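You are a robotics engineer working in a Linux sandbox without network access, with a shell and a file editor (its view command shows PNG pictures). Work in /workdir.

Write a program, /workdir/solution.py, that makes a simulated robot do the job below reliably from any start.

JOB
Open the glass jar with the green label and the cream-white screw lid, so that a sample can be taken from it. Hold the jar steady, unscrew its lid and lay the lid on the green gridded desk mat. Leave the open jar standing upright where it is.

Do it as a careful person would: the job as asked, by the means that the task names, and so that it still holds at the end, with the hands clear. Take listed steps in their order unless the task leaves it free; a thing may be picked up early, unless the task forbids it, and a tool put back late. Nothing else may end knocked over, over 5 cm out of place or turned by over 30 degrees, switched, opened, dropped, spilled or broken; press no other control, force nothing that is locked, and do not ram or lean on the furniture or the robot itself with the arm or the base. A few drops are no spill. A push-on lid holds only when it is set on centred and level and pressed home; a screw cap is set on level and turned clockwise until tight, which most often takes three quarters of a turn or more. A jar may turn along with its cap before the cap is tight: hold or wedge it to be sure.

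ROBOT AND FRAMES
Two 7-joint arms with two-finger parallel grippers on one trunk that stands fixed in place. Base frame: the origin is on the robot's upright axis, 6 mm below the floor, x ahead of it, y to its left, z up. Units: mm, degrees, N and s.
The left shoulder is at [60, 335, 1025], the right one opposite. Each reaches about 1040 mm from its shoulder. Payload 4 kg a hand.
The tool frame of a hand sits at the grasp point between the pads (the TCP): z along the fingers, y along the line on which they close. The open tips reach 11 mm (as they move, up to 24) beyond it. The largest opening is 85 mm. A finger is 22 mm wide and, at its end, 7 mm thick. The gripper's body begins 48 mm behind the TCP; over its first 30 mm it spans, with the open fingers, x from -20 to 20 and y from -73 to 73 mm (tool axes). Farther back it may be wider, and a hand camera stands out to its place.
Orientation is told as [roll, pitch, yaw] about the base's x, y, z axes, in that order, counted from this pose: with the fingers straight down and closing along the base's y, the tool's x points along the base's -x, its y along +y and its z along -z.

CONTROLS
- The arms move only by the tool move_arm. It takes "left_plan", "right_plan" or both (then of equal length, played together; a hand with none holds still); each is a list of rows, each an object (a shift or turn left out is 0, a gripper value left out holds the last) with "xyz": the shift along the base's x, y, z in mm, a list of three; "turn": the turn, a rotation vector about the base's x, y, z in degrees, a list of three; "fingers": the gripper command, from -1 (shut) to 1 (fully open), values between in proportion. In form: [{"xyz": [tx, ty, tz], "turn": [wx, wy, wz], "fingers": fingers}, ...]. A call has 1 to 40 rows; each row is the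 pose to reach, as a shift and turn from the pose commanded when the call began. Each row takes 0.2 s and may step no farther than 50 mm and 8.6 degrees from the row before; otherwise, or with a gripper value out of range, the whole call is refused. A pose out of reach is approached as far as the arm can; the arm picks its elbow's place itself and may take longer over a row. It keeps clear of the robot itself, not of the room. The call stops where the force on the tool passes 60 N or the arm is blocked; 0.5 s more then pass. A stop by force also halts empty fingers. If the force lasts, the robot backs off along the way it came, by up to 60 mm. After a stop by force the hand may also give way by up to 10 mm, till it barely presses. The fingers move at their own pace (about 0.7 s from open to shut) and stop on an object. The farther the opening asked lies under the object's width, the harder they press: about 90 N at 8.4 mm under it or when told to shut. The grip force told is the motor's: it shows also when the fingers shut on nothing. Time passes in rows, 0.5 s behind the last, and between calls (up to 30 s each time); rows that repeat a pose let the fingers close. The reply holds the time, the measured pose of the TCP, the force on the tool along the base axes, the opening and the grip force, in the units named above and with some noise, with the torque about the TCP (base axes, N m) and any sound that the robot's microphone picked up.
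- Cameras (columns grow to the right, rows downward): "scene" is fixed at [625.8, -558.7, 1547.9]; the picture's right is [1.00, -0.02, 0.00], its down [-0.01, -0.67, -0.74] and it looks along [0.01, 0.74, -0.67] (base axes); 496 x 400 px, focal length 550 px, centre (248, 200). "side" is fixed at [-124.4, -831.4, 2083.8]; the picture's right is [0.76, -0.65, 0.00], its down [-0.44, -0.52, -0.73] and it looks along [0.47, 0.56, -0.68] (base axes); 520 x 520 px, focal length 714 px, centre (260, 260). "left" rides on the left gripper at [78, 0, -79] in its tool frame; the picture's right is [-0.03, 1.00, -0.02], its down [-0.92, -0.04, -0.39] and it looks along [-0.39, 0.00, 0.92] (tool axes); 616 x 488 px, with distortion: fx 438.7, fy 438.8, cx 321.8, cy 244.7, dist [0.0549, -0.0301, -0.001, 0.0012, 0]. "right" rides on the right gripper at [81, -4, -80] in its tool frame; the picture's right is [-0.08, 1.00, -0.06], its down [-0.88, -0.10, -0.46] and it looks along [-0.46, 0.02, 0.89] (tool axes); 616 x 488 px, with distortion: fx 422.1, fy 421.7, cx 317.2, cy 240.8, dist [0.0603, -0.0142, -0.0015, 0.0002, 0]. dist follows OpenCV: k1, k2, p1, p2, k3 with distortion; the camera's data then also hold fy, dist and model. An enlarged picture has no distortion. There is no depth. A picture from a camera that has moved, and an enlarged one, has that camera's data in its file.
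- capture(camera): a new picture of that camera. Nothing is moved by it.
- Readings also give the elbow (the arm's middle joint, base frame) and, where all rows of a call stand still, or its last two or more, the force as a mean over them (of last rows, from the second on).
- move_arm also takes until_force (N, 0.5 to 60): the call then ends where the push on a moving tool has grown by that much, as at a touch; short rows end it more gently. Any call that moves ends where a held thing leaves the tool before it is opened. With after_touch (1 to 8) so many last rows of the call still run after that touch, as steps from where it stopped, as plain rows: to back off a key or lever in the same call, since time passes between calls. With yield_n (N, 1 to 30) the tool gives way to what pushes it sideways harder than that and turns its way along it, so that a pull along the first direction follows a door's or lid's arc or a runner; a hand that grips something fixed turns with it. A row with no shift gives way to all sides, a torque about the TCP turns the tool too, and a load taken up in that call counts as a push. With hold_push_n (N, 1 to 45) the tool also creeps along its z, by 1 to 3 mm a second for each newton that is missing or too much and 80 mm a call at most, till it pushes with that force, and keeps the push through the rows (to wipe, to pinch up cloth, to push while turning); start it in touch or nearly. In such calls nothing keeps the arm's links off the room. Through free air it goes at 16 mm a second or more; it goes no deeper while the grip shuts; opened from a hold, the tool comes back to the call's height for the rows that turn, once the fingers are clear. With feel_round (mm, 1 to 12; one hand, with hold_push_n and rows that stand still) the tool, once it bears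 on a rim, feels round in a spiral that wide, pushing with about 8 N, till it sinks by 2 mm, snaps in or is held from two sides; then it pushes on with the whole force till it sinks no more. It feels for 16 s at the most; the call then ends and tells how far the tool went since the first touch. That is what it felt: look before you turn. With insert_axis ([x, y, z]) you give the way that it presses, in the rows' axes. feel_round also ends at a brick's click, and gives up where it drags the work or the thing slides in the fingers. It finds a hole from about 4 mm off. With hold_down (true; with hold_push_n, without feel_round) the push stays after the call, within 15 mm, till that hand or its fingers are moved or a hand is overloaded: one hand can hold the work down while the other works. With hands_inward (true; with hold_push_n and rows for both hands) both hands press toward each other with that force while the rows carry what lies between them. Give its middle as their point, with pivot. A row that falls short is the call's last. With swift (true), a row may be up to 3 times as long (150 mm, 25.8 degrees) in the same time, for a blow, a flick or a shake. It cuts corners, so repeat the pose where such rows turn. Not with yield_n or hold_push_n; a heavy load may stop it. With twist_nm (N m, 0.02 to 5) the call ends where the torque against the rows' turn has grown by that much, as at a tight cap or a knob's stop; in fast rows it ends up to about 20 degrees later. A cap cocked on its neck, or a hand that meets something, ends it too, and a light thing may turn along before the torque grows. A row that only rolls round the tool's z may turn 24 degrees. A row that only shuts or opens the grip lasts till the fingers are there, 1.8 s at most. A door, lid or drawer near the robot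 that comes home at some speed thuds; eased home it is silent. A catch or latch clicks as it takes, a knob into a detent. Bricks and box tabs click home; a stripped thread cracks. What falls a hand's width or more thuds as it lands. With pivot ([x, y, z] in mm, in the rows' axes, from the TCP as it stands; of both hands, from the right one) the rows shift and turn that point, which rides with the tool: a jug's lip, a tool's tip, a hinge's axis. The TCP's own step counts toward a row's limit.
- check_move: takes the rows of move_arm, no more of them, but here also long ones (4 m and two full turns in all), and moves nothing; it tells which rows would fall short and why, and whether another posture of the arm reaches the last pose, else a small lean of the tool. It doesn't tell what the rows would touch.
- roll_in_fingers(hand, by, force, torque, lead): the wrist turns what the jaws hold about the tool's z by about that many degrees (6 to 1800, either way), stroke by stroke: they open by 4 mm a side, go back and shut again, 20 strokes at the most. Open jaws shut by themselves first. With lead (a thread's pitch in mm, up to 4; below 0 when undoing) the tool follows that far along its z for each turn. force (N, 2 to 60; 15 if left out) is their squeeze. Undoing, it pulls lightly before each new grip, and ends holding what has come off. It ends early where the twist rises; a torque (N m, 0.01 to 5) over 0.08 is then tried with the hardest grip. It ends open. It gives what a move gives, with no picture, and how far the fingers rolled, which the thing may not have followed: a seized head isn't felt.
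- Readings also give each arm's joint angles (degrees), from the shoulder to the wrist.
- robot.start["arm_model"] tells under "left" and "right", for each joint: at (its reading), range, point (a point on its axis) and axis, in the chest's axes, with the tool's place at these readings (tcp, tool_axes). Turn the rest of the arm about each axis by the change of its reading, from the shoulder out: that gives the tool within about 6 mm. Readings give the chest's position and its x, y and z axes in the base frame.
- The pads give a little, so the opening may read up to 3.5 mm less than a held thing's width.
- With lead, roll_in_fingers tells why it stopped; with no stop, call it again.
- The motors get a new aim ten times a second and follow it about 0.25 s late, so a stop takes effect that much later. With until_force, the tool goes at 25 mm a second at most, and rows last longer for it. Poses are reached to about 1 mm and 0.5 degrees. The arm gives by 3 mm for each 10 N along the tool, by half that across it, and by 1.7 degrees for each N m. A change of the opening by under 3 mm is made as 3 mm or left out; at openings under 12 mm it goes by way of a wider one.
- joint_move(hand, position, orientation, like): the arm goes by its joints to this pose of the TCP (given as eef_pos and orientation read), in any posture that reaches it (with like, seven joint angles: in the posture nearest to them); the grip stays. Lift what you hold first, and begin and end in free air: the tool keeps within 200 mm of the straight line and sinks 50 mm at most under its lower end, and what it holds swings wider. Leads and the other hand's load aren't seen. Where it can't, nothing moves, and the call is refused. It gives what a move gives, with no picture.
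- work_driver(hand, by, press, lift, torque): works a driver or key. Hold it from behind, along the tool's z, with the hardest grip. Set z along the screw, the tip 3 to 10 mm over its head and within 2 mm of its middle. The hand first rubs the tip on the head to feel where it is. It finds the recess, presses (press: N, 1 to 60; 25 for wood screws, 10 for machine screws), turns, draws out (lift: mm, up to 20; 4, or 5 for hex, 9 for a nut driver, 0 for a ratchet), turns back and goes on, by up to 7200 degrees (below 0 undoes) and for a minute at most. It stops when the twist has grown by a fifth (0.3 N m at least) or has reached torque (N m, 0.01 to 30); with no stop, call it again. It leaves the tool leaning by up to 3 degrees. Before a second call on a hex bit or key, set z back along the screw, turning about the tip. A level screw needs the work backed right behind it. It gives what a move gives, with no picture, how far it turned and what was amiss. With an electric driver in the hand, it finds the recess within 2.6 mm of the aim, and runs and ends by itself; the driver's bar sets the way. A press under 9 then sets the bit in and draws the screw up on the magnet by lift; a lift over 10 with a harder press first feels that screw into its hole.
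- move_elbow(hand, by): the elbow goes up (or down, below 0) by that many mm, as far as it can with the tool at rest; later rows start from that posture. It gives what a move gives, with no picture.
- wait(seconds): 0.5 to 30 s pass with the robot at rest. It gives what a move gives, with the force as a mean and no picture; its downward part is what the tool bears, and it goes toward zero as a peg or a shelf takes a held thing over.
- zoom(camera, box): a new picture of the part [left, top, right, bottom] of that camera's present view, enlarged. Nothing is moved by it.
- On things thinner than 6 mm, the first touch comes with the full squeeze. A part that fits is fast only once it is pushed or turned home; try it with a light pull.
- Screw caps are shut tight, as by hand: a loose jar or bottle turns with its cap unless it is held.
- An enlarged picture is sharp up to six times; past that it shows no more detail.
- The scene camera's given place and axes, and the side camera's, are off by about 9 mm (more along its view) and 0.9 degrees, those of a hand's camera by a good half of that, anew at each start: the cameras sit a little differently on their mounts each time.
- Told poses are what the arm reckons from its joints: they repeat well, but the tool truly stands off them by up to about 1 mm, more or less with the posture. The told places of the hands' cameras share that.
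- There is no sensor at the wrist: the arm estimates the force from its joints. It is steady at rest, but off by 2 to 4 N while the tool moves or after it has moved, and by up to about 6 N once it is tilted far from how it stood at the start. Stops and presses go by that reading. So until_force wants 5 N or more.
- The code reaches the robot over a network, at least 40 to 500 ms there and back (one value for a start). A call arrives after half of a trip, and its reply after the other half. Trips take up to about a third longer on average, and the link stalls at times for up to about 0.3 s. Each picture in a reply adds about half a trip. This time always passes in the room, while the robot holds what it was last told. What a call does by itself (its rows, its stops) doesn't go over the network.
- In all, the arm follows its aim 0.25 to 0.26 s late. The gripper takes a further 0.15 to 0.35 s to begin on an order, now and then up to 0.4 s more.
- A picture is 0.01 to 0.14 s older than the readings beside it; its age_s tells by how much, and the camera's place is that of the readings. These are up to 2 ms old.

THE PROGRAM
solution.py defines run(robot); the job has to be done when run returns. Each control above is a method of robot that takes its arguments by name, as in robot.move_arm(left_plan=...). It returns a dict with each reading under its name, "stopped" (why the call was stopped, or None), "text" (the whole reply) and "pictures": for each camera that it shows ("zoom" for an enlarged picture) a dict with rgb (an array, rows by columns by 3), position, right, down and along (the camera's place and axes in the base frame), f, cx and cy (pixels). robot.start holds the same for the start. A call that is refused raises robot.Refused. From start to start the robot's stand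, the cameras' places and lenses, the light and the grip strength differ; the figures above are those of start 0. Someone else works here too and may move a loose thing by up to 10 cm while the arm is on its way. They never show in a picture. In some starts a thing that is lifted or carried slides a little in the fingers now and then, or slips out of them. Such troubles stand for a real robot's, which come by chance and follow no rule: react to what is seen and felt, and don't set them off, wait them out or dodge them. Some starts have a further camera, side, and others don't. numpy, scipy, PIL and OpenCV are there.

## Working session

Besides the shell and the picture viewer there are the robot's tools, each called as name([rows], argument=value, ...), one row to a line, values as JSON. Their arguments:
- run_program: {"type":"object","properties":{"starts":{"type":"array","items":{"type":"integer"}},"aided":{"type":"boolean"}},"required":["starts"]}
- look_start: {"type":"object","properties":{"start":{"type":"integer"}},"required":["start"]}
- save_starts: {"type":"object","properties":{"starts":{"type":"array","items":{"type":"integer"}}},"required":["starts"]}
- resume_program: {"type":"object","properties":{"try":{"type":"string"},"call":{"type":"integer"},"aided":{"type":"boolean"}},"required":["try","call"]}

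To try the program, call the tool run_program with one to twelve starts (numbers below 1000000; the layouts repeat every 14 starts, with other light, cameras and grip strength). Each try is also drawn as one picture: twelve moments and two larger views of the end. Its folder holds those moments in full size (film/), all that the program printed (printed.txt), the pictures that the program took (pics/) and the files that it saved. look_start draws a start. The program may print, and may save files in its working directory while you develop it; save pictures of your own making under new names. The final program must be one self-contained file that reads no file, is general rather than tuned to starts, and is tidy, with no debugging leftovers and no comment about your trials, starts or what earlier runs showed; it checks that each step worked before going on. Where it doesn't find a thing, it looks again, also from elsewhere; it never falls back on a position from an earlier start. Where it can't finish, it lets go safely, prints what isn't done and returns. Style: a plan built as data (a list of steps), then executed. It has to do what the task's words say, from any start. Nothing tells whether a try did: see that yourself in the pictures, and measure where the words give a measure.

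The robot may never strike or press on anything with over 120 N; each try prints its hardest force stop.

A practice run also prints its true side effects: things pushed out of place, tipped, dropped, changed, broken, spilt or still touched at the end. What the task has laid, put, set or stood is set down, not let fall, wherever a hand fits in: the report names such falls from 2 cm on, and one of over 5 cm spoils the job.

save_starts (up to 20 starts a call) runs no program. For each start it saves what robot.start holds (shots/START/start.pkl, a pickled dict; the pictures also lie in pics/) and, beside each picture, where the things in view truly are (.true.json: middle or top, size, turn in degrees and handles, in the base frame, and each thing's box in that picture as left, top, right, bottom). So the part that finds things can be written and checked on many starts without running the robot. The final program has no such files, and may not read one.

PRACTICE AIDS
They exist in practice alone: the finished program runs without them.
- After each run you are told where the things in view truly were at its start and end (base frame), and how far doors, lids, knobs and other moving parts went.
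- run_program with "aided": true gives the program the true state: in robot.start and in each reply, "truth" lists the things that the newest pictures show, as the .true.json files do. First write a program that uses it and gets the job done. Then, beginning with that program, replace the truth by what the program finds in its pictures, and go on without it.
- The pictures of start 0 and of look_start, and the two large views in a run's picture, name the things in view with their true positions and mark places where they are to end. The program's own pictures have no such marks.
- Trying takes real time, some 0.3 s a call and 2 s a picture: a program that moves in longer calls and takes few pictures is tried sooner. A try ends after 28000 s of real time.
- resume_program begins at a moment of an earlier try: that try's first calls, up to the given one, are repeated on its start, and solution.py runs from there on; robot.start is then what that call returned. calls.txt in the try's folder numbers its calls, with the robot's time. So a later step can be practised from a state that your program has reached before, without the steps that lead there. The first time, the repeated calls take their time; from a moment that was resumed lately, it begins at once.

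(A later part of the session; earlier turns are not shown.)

run_program(starts=[4,2,7], aided=true)

```text
start 4: the program ran to its end; ended at 214 s after 150 calls; force stops 0; side effects: none; picture: runs/009_start4/film.png
truly, at the start (base frame, mm): mayonnaise jar middle [859.0, -83.0, 836.0], turned -49.0 degrees; pocket notebook middle [577.0, 197.0, 783.0], turned -41.0 degrees; pocket notebook middle [574.0, 200.0, 775.0], turned -49.0 degrees; pocket notebook middle [572.0, 203.0, 767.0], turned -57.0 degrees; key case middle [657.0, 310.0, 1194.0], turned -49.0 degrees; desk thermometer middle [670.0, 40.0, 784.0], turned -49.0 degrees; folded glasses middle [700.0, 85.0, 784.0], turned -44.0 degrees; coiled phone lead middle [715.0, 200.0, 774.0], turned -49.0 degrees; pin box lid middle [786.0, 134.0, 827.0], turned -39.0 degrees; crumpled tissue middle [719.0, 263.0, 778.0], its own corners [[709.0, 308.0, 765.0], [667.0, 278.0, 779.0], [770.0, 274.0, 774.0], [723.0, 292.0, 773.0]], 27% lying open; coiled headphone lead middle [741.0, 383.0, 1146.0], turned -49.0 degrees; pin box middle [786.0, 134.0, 798.0], turned -39.0 degrees; felt pen middle [772.0, 338.0, 853.0], turned -69.0 degrees; felt pen middle [761.0, 362.0, 866.0], turned -70.0 degrees
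truly, at the end (base frame, mm): mayonnaise jar middle [859.0, -83.0, 836.0], turned -50.0 degrees; keyboard space key middle [921.0, 66.0, 896.0], slid to -0.0 (shut 0.0, open 2.0); lid middle [780.0, 4.0, 774.0], turned -114.0 degrees; pin box lid middle [786.0, 134.0, 827.0], turned -39.0 degrees; keyboard x key middle [898.0, 127.0, 896.0], slid to -0.0 (shut 0.0, open 2.0); keyboard c key middle [910.0, 113.0, 896.0], slid to -0.0 (shut 0.0, open 2.0); keyboard w key middle [886.0, 141.0, 896.0], slid to -0.0 (shut 0.0, open 2.0); desk thermometer middle [670.0, 40.0, 784.0], turned -49.0 degrees; keyboard v key middle [922.0, 99.0, 896.0], slid to -0.0 (shut 0.0, open 2.0); keyboard b key middle [934.0, 86.0, 896.0], slid to -0.0 (shut 0.0, open 2.0); folded glasses middle [700.0, 85.0, 784.0], turned -44.0 degrees; keyboard n key middle [946.0, 72.0, 896.0], slid to -0.0 (shut 0.0, open 2.0); keyboard d key middle [920.0, 129.0, 896.0], slid to -0.0 (shut 0.0, open 2.0); keyboard s key middle [908.0, 143.0, 896.0], slid to -0.0 (shut 0.0, open 2.0); keyboard f key middle [932.0, 116.0, 896.0], slid to -0.0 (shut 0.0, open 2.0); keyboard q key middle [896.0, 157.0, 896.0], slid to -0.0 (shut 0.0, open 2.0)
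truly, parts that move: keyboard w key slides from 0 (shut) to 2 (open) mm: -0 at the start, -0 to -0 on the way, -0 at the end; keyboard space key slides from 0 (shut) to 2 (open) mm: -0 at the start, -0 to -0 on the way, -0 at the end; keyboard x key slides from 0 (shut) to 2 (open) mm: -0 at the start, -0 to -0 on the way, -0 at the end; keyboard c key slides from 0 (shut) to 2 (open) mm: -0 at the start, -0 to -0 on the way, -0 at the end; keyboard v key slides from 0 (shut) to 2 (open) mm: -0 at the start, -0 to -0 on the way, -0 at the end; keyboard b key slides from 0 (shut) to 2 (open) mm: -0 at the start, -0 to -0 on the way, -0 at the end; keyboard n key slides from 0 (shut) to 2 (open) mm: -0 at the start, -0 to -0 on the way, -0 at the end; keyboard s key slides from 0 (shut) to 2 (open) mm: -0 at the start, -0 to -0 on the way, -0 at the end
Done: the jar stands open and its lid lies on the mat.

start 2: the program ran to its end; ended at 195 s after 143 calls; force stops 0; side effects: none; picture: runs/009_start2/film.png
truly, at the start (base frame, mm): mayonnaise jar middle [700.0, -15.0, 804.0], turned -93.0 degrees; desk thermometer middle [650.0, 213.0, 750.0], turned -91.0 degrees; lid middle [700.0, -15.0, 862.0], turned -93.0 degrees; folded glasses middle [704.0, 210.0, 750.0], turned -88.0 degrees; desk lamp head middle [673.0, -387.0, 1231.0], turned to -0.0 degrees (shut -70.0, open 15.0); key case middle [827.0, 395.0, 1147.0], turned -93.0 degrees; pocket notebook middle [695.0, 372.0, 751.0], turned -85.0 degrees; pin box lid middle [815.0, 189.0, 788.0], turned -93.0 degrees; pocket notebook middle [695.0, 375.0, 742.0], turned -93.0 degrees; keyboard space key middle [844.0, 47.0, 859.0], slid to -0.0 (shut 0.0, open 2.0); pocket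 notebook middle [695.0, 379.0, 734.0], turned -101.0 degrees; keyboard w key middle [871.0, 122.0, 859.0], slid to -0.0 (shut 0.0, open 2.0); keyboard x key middle [870.0, 104.0, 859.0], slid to -0.0 (shut 0.0, open 2.0); keyboard c key middle [869.0, 86.0, 859.0], slid to -0.0 (shut 0.0, open 2.0); keyboard v key middle [868.0, 69.0, 859.0], slid to -0.0 (shut 0.0, open 2.0); desk lamp upper arm middle [646.0, -526.0, 1151.0], turned to -0.1 degrees (shut -30.0, open 30.0)
truly, at the end (base frame, mm): mayonnaise jar middle [700.0, -14.0, 804.0], turned -94.0 degrees; computer mouse middle [710.0, -146.0, 759.0], turned -23.0 degrees; drawing tablet middle [717.0, -103.0, 736.0], turned -92.0 degrees; gridded desk mat middle [707.0, -156.0, 731.0], turned -93.0 degrees; lid middle [724.0, 93.0, 741.0], turned -172.0 degrees; keyboard scan key middle [882.0, -143.0, 859.0], slid to -0.0 (shut 0.0, open 2.0); desk thermometer middle [650.0, 213.0, 750.0], turned -91.0 degrees; keyboard space key middle [844.0, 47.0, 859.0], slid to -0.0 (shut 0.0, open 2.0); keyboard save key middle [879.0, -199.0, 859.0], slid to -0.0 (shut 0.0, open 2.0); keyboard middle [874.0, -39.0, 851.0], turned -93.0 degrees; binder clip middle [737.0, -285.0, 740.0], turned -63.0 degrees; keyboard m key middle [879.0, -33.0, 859.0], slid to -0.0 (shut 0.0, open 2.0); folded glasses middle [704.0, 210.0, 750.0], turned -88.0 degrees; keyboard enter key middle [893.0, -74.0, 859.0], slid to -0.0 (shut 0.0, open 2.0); keyboard l key middle [880.0, -15.0, 859.0], slid to -0.0 (shut 0.0, open 2.0); plug charger middle [697.0, -339.0, 743.0], turned -73.0 degrees
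truly, parts that move: desk lamp head turns from -70 (shut) to 15 (open) degrees: -0 at the start, -0 to -0 on the way, -0 at the end; keyboard space key slides from 0 (shut) to 2 (open) mm: -0 at the start, -0 to -0 on the way, -0 at the end; keyboard w key slides from 0 (shut) to 2 (open) mm: -0 at the start, -0 to -0 on the way, -0 at the end; keyboard x key slides from 0 (shut) to 2 (open) mm: -0 at the start, -0 to -0 on the way, -0 at the end; keyboard c key slides from 0 (shut) to 2 (open) mm: -0 at the start, -0 to -0 on the way, -0 at the end; keyboard v key slides from 0 (shut) to 2 (open) mm: -0 at the start, -0 to -0 on the way, -0 at the end; desk lamp upper arm turns from -30 (shut) to 30 (open) degrees: -0.1 at the start, -0.1 to -0.1 on the way, -0.1 at the end; keyboard b key slides from 0 (shut) to 2 (open) mm: -0 at the start, -0 to -0 on the way, -0 at the end
Done: the jar stands open and its lid lies on the mat.

start 7: the program ran to its end; ended at 269 s after 172 calls; force stops 0; side effects: none; picture: runs/009_start7/film.png
truly, at the start (base frame, mm): mayonnaise jar middle [881.0, 109.0, 904.0], turned -41.0 degrees; pocket notebook middle [536.0, 371.0, 843.0], turned -33.0 degrees; pocket notebook middle [533.0, 374.0, 834.0], turned -41.0 degrees; pocket notebook middle [530.0, 377.0, 824.0], turned -49.0 degrees; key case middle [606.0, 505.0, 1288.0], turned -41.0 degrees; desk thermometer middle [672.0, 196.0, 841.0], turned -29.0 degrees; folded glasses middle [685.0, 268.0, 841.0], turned -36.0 degrees; crumpled tissue middle [649.0, 435.0, 853.0], its own corners [[598.0, 451.0, 855.0], [620.0, 455.0, 828.0], [644.0, 414.0, 901.0], [625.0, 449.0, 849.0]], 18% lying open
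truly, at the end (base frame, mm): mayonnaise jar middle [884.0, 110.0, 904.0], turned -44.0 degrees; keyboard space key middle [926.0, 279.0, 965.0], slid to -0.0 (shut 0.0, open 3.0); lid middle [794.0, 180.0, 832.0], turned -128.0 degrees; desk thermometer middle [672.0, 196.0, 841.0], turned -29.0 degrees; keyboard c key middle [908.0, 329.0, 965.0], slid to -0.0 (shut 0.0, open 3.0); keyboard v key middle [923.0, 316.0, 965.0], slid to -0.0 (shut 0.0, open 3.0); keyboard x key middle [893.0, 342.0, 965.0], slid to -0.0 (shut 0.0, open 3.0); keyboard b key middle [938.0, 303.0, 965.0], slid to -0.0 (shut 0.0, open 3.0); keyboard w key middle [878.0, 355.0, 965.0], slid to -0.0 (shut 0.0, open 3.0); keyboard n key middle [953.0, 289.0, 965.0], slid to -0.0 (shut 0.0, open 3.0); folded glasses middle [685.0, 268.0, 841.0], turned -36.0 degrees; pin box lid middle [780.0, 352.0, 889.0], turned -41.0 degrees; keyboard d key middle [916.0, 348.0, 965.0], slid to -0.0 (shut 0.0, open 3.0); keyboard f key middle [931.0, 335.0, 965.0], slid to -0.0 (shut 0.0, open 3.0); keyboard s key middle [902.0, 361.0, 965.0], slid to -0.0 (shut 0.0, open 3.0); keyboard g key middle [946.0, 322.0, 965.0], slid to -0.0 (shut 0.0, open 3.0)
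truly, parts that move: keyboard w key slides from 0 (shut) to 3 (open) mm: -0 at the start, -0 to -0 on the way, -0 at the end; keyboard x key slides from 0 (shut) to 3 (open) mm: -0 at the start, -0 to -0 on the way, -0 at the end; keyboard space key slides from 0 (shut) to 3 (open) mm: -0 at the start, -0 to -0 on the way, -0 at the end; keyboard c key slides from 0 (shut) to 3 (open) mm: -0 at the start, -0 to -0 on the way, -0 at the end; keyboard v key slides from 0 (shut) to 3 (open) mm: -0 at the start, -0 to -0 on the way, -0 at the end; keyboard b key slides from 0 (shut) to 3 (open) mm: -0 at the start, -0 to -0 on the way, -0 at the end; keyboard n key slides from 0 (shut) to 3 (open) mm: -0 at the start, -0 to -0 on the way, -0 at the end; keyboard f key slides from 0 (shut) to 3 (open) mm: -0 at the start, -0 to -0 on the way, -0 at the end
Done: the jar stands open and its lid lies on the mat.
```

```bash
cd /workdir; cat > sm.sh <<'E'
# brief log of a run
grep -vE "^#[0-9]+ [0-9E]|mounts" runs/$1/log.txt | sed -E "s/_outline \[[^]]*\]//; s/\[[0-9.]+, [0-9.]+, [0-9.]+\]//; s/\(array.*//" | tr -s ' ' | uniq -c | sed -E 's/^ *1 //' | cut -c1-170
grep -E "stopped|reach" runs/$1/log.txt | sed -E 's/ F \[.*ow [0-9.]+//' | tr -s ' '| cut -c1-190
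E
cat > q.sh <<'E'
grep -E "^#" runs/$1/log.txt | tr -s ' ' | sed -E 's/ F \[[^]]*\] Tz [^ ]+ w [^ ]+//; s/\|oF.*//; s/ \[[^]]*\] p / /' | awk -v a=$2 -v b=$3 'NR>=a && NR<=b'
E
for s in 4 2 7; do echo == $s; sh sm.sh 009_start$s; done; sh q.sh 009_start4 9 50
```

```text
== 4
 SEARCH [850. -76. 904.] 2.76
 SEARCH [854. -84. 894.] 2.79
 FIT#37 lid [858. -84.1 902.7] [72.7 17. ] moved [ 4. -0.1 8.7] q 0.87 err [-1. -1.1 0.7] -49.0 0
 FIT#37 lid [858.3 -84.2 902.2] [72.9 16.5] moved [ 0.3 -0. -0.5] q 0.88 err [-0.7 -1.2 0.2] -49.0 0
 FIT#37 lid [858.2 -84.1 902.5] [72.7 17. ] moved [ 4.2 -0.1 -6.5] q 0.87 err [-0.8 -1.1 0.5] -49.0 0
 FIT#37 lid [858.3 -84.1 902. ] [72.9 16.2] moved [ 0. -0. -0.4] q 0.88 err [-0.7 -1.1 0. ] -49.0 0
 FIT#37 lid [858.2 -84.1 902.4] [72.7 17. ] moved [ 4.2 -0.1 -21.6] q 0.87 err [-0.8 -1.1 0.4] -49.0 0
 FIT#37 lid [858.1 -84.2 902.5] [72.7 16.7] moved [-0.1 -0. 0.1] q 0.88 err [-0.9 -1.2 0.5] -49.0 0
 FIT#37 body [858.3 -84.2 902.2] [ 86.1 127.4] moved [0. 0. 0.] q 0.97 err [-0.7 -1.2 4.2] -49.0 0
 FIT#45 lid [858.3 -84.2 902.2] [72.9 16.5] moved [ 0. -0. 0.] q 0.88 err [-0.7 -1.2 0.2] -49.0 0
 FIT#49 lid [858.3 -84.3 902.2] [72.9 16.5] moved [-0. -0.2 0. ] q 0.92 err [-0.7 -1.3 0.2] -49.0 0
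 HEAD (25, 12) -52 -23
 HEAD (20, 12) -52 -21
 FIT#60 lid [859.4 -83.7 901.7] [72.9 16.5] moved [ 1.1 0.7 -0.5] q 0.98 err [ 0.4 -0.7 -0.3] -49.0 0
      8  lid_gives False
 lid_gives True
 FIT#127 lid [859.9 -84. 905.3] [72.9 16.5] moved [ 0.5 -0.4 -0.3] q 0.81 err [-0.1 -1. 0.3] -120.0 0
 HEAD (50, 28) -38 -29
 SPOT [780.3 2.8 767.3] heading -25 desk -48.7 share [69.4] 
 FIT#136 lid [780.4 3.2 812.6] [72.9 16.5] moved [ 0.2 0.4 -1.2] q 0.83 err [ 0.4 -0.8 -0.4] -114.0 1
 touch_down -1.3051301090800962
 SEARCH [771.9 -0. 777.8] 2.00
 FIT#146 lid [779.6 2.7 783.5] [72.9 16.5] moved [7.7 2.7 5.8] q 0.99 err [-0.4 -1.3 1.5] -114.0 0
 FIT#150 body [858.9 -83.5 902.2] [ 86.1 127.4] moved [-1. 0.5 0. ] q 0.99 err [-0.1 -0.5 4.2] -50.0 0
#138 202.0 l n27 [ 0. 0. -26.] p [777.3 4.5 788.6] (left hand)': "the force on the tool changed by as much as was asked; the commanded pose now lies on the row's line, as far along as the to
== 2
 SEARCH [698. -4. 864.] 2.54
 SEARCH [710. -12. 838.] 2.79
 FIT#36 lid [699.6 -14.1 870.1] [69.8 17. ] moved [-10.4 -2.1 32.1] q 0.98 err [-0.4 0.9 0.1] -93.0 0
 FIT#36 lid [699.6 -14.1 869.5] [70.1 15.9] moved [ 0. -0. -0.6] q 0.99 err [-0.4 0.9 -0.5] -93.0 0
 FIT#36 lid [699.4 -14.2 870.2] [69.8 17. ] moved [-10.6 -2.2 17.2] q 0.98 err [-0.6 0.8 0.2] -93.0 0
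 FIT#36 lid [699.6 -14.1 869.7] [69.9 16.9] moved [ 0.2 0.1 -0.4] q 0.98 err [-0.4 0.9 -0.3] -93.0 0
 FIT#36 lid [699.4 -14.2 870. ] [69.8 17. ] moved [-10.6 -2.2 2. ] q 0.99 err [-0.6 0.8 0. ] -93.0 0
 FIT#36 lid [699.5 -14.1 869.9] [69.9 16.7] moved [ 0.1 0.1 -0.1] q 0.99 err [-0.5 0.9 -0.1] -93.0 0
 FIT#36 body [699.6 -14.1 869.5] [ 82.5 132.7] moved [0. 0. 0.] q 0.99 err [-0.4 0.9 2.5] -93.0 0
 FIT#41 lid [699.6 -14. 869.5] [70.1 15.9] moved [-0. 0.2 0. ] q 0.98 err [-0.4 1. -0.5] -93.0 0
 FIT#46 lid [699.6 -13.9 869.5] [70.1 15.9] moved [0. 0.1 0. ] q 0.93 err [-0.4 1.1 -0.5] -93.0 0
 HEAD (25, 12) -64 -18
 HEAD (20, 12) -64 -16
 FIT#59 lid [699.7 -13.6 870.4] [70.1 15.9] moved [0.1 0.2 1. ] q 0.78 err [-0.3 1.4 -0.6] -94.0 0
      7  lid_gives False
 lid_gives True
 FIT#116 lid [700.2 -13.4 873.4] [70.1 15.9] moved [ 0.5 0.2 -1.2] q 0.81 err [ 0.2 0.6 -0.6] -150.0 0
 HEAD (60, 28) -64 -33
 SPOT [723.6 93.9 732.3] heading -57 desk -93.0 share [73.2] 
 FIT#127 lid [723.9 94.2 777.8] [70.1 15.9] moved [ 0.2 0.4 -0.4] q 0.71 err [-0.1 1.2 -0.2] -172.0 0
 touch_down 0.7680467481850428
 SEARCH [ 708.2 -149.4 752.2] 2.00
 FIT#139 lid [ 708.9 -174.4 745.2] [70.1 15.9] moved [ 0.8 -24.9 -7. ] q 0.48 err [ -15.1 -267.4 -3.8] -172.0 0
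 SEARCH [724.2 106.6 742.2] 1.95
 FIT#139 lid [723.8 94.2 748.8] [70.1 15.9] moved [ -0.3 -12.4 6.6] q 0.84 err [-0.2 1.2 -0.2] -172.0 0
 FIT#143 body [700.3 -13.6 869.5] [ 82.5 132.7] moved [ 0.1 -0.1 0. ] q 1.00 err [0.3 0.4 2.5] -94.0 0
#129 182.3 l n27 [ 0. 0. -26.] p [722.1 96.2 755.7] (left hand)': "the force on the tool changed by as much as was asked; the commanded pose now lies on the row's line, as far along as the t
== 7
 SEARCH [874. 108. 960.] 2.38
 SEARCH [878. 108. 958.] 2.72
 FIT#37 lid [882.7 109.7 976.5] [72.6 17. ] moved [ 4.7 1.7 18.5] q 0.91 err [ 1.7 0.7 -2.5] -41.0 0
 FIT#37 lid [882.8 109.6 976.6] [72.3 17.9] moved [ 0.1 -0.1 0.1] q 0.91 err [ 1.8 0.6 -2.4] -41.0 0
 FIT#37 lid [882.7 109.7 976.3] [72.7 17. ] moved [4.7 1.7 3.3] q 0.91 err [ 1.7 0.7 -2.7] -41.0 0
 FIT#37 lid [882.6 109.6 976.7] [72.5 17.6] moved [-0.1 -0.1 0.5] q 0.91 err [ 1.6 0.6 -2.3] -41.0 0
 FIT#37 lid [882.8 109.9 976.1] [72.7 17. ] moved [ 4.8 1.9 -11.9] q 0.92 err [ 1.8 0.9 -2.9] -41.0 0
 FIT#37 lid [882.7 109.7 976.9] [72.4 18.2] moved [-0.1 -0.2 0.8] q 0.91 err [ 1.7 0.7 -2.1] -41.0 0
 FIT#37 body [882.8 109.6 976.6] [ 84.8 148.2] moved [0. 0. 0.] q 1.00 err [1.8 0.6 1.6] -41.0 0
 FIT#45 lid [882.6 109.5 976.6] [72.3 17.9] moved [-0.2 -0.1 0. ] q 0.93 err [ 1.6 0.5 -2.4] -41.0 0
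 FIT#49 lid [882.8 109.6 976.6] [72.3 17.9] moved [0.2 0.1 0. ] q 0.75 err [ 1.8 0.6 -2.4] -41.0 0
 HEAD (25, 12) -44 -20
 HEAD (20, 12) -44 -18
 FIT#65 lid [884.5 110.2 976.8] [72.3 17.9] moved [1.7 0.6 0.2] q 0.71 err [ 0.5 0.2 -2.2] -44.0 0
     10  lid_gives False
 lid_gives True
 FIT#146 lid [885. 110.9 982.8] [72.3 17.9] moved [0.5 0.7 2. ] q 0.62 err [ 1. 0.9 -0.2] -114.0 0
 HEAD (54, 28) -32 -24
 SPOT [794.3 180.1 819.4] heading -41 desk -41.4 share [100.] 
 FIT#156 lid [794.1 180.4 863.8] [72.3 17.9] moved [-0.2 0.3 -3.5] q 0.87 err [ 0.1 0.4 -3.2] -128.0 0
 touch_down 1.321445779190526
 SEARCH [785. 174.9 831.3] 2.00
 FIT#168 lid [795.2 180.9 838.4] [72.3 17.9] moved [10.3 6. 7.1] q 1.00 err [ 1.2 0.9 -2.6] -128.0 0
 FIT#172 body [885.3 110.3 976.6] [ 84.8 148.2] moved [ 0.4 -0.6 0. ] q 1.00 err [1.3 0.3 1.6] -44.0 0
#158 252.5 l n27 [ 0. 0. -26.] p [793. 181.9 845.9] (left hand)': "the force on the tool changed by as much as was asked; the commanded pose now lies on the row's line, as far along as the t
#22 21.5 l n9 [ 704.8 -43.8 1047.1] q [ 39 35 2 77 38 28 -53] e [ 250 185 1371] 
#24 22.6 l n2 [ 715.1 -27.5 1041. ] q [ 25 36 -13 71 30 35 -31] e [ 288 230 1364] 
#25 23.6 l n2 [ 726.4 -10.4 1034. ] q [ 16 41 -24 63 23 45 -13] e [ 325 263 1345] 
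#26 ELBOW left [725.6, -11.9, 1033.7] q [ 20 40 -14 63 14 43 -8] e [ 313. 245. 1350.] 
#27 25.7 r n2 [ 580.1 -154.6 1083.3] q [ 6 14 -20 93 15 45 -24] e [ 156 -326 1434] 
#28 26.7 r n2 [ 620.8 -159.5 1066.1] q [ -3 17 -24 96 9 31 -7] e [ 178 -343 1428] 
#29 ELBOW right [620.9, -160.3, 1067.1] q [ -3 17 -24 96 9 31 -7] e [ 178. -343. 1429.] 
#30 28.5 r n2 [ 661.7 -165.8 1050.3] q [-17 24 -36 97 5 22 10] e [ 218 -386 1411] 
#31 ELBOW right [661.7, -166.0, 1050.1] q [-10 22 -25 97 -10 22 22] e [ 211. -362. 1416.] 
#32 31.1 r n2 [ 702.5 -171.6 1034.1] q [-24 32 -41 94 -12 16 40] e [ 260 -427 1382] 
#33 ELBOW right [702.0, -171.4, 1033.7] q [-10 28 -18 95 -48 22 70] e [ 250. -369. 1398.] 
#34 34.3 r n2 [ 742.8 -176.6 1017.5] q [-20 38 -30 89 -52 24 89] e [ 300 -426 1357] 
#35 ELBOW right [742.4, -176.2, 1017.3] q [-17 37 -24 89 -58 26 93] e [ 298. -410. 1362.] 
#38 43.3 r n2 [ 753.9 -187.1 994.8] q [-29 47 -38 89 -67 25 114] e [ 326 -482 1313] 
#39 ELBOW right [753.9, -186.9, 994.6] q [-12 41 -9 90 -86 42 121] e [ 330. -394. 1341.] 
#40 46.2 r n2 [ 765.1 -197.9 973.5] q [-17 50 -12 87 -89 50 132] e [ 363 -431 1299] 
#41 ELBOW right [765.0, -197.7, 973.4] q [-17 49 -12 87 -89 50 132] e [ 363. -431. 1299.] 
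#42 48.0 r n2 [ 775.5 -208.5 951.8] q [-21 59 -14 81 -90 59 139] e [ 392 -464 1245] 
#43 ELBOW right [776.1, -208.1, 951.2] q [-15 58 -3 81 -96 66 138] e [ 402. -429. 1250.] 
#46 50.5 r n1 [ 776. -208.2 950.8] q [-15 58 -3 81 -95 66 138] e [ 402 -429 1250] 
#47 51.8 r n4 [ 815. -149.8 886.1] q [ -10 67 -5 72 -100 61 141] e [ 442 -401 1187] 
#50 54.7 r n2 [ 831.1 -125.4 851.3] q [ -7 72 -6 67 -101 59 141] e [ 457 -387 1152] 
#51 56.9 r n8 [ 848.2 -100.3 851.1] q [ -5 74 -6 62 -101 56 138] e [ 462 -370 1141] 
#52 58.5 r n1 grip 0 p [ 848. -100.3 851. ] q [ -5 74 -6 63 -101 56 138] e [ 462 -370 1141] 
#53 59.7 l n2 [ 754.6 -29.2 1019.7] q [ 24 40 -7 72 18 22 -17] e [ 306 224 1349] 
#54 60.8 l n2 [ 783. -47.9 1007.1] q [ 36 43 10 79 20 1 -28] e [ 297 168 1333] 
#55 61.8 l n2 [811.8 -65.6 994. ] q [ 48 52 31 81 8 -17 -32] e [ 287 86 1282] 
#56 62.8 l n2 [826.8 -72.8 976.9] q [ 34 53 15 77 26 -23 -34] e [ 342 147 1279] 
#57 64.0 l n2 [841.2 -77. 962.1] q [ 19 57 -5 70 52 -22 -38] e [ 395 223 1256] 
#58 65.2 l n2 [856.1 -82.3 945.8] q [ 14 63 -5 58 82 -31 -62] e [ 426 243 1214] 
#61 66.4 l n1 grip 84 p [856.1 -81.9 945.9] q [ 14 63 -5 58 81 -31 -62] e [ 425 243 1214] 
#62 68.8 l n3 [857.6 -81.5 900.4] q [ 14 68 -7 58 76 -32 -54] e [ 439 244 1186] 
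#63 70.5 l n1 grip 0 p [857.1 -81.3 900.7] q [ 14 67 -6 58 77 -32 -55] e [ 439 243 1187] 
#64 72.7 l n8 [855.7 -82.6 900.9] q [ 42 64 24 70 -4 -20 -20] e [ 347 81 1205] 
#65 73.9 l n3 [855.9 -81.8 901.4] q [ 42 64 24 70 -4 -19 -20] e [ 348 82 1207] 
#66 75.0 l n3 [856.5 -82.9 901. ] q [ 42 64 24 70 -4 -20 -20] e [ 348 82 1205] 
#67 76.7 l n1 grip 84 p [856.8 -82.8 900.1] q [ 42 65 25 69 -5 -19 -20] e [ 346 78 1203] 
#68 79.8 l n5 [858.1 -81.2 901.5] q [ 12 68 -12 58 81 -29 -54] e [ 443 257 1184] 
#69 ELBOW left [858.1, -81.2, 901.2] q [ 12 68 -12 58 81 -29 -54] e [ 443. 257. 1184.] 
#70 82.5 l n1 grip 0 p [857.6 -81.6 901.3] q [ 12 68 -12 58 81 -29 -55] e [ 443 258 1184] 
#71 84.7 l n8 [856.3 -82.2 901.5] q [ 41 64 22 70 -6 -19 -16] e [ 350 85 1207] 
#72 86.0 l n3 [856.1 -81.9 902. ] q [ 41 64 22 70 -6 -19 -16] e [ 350 87 1208] 
```

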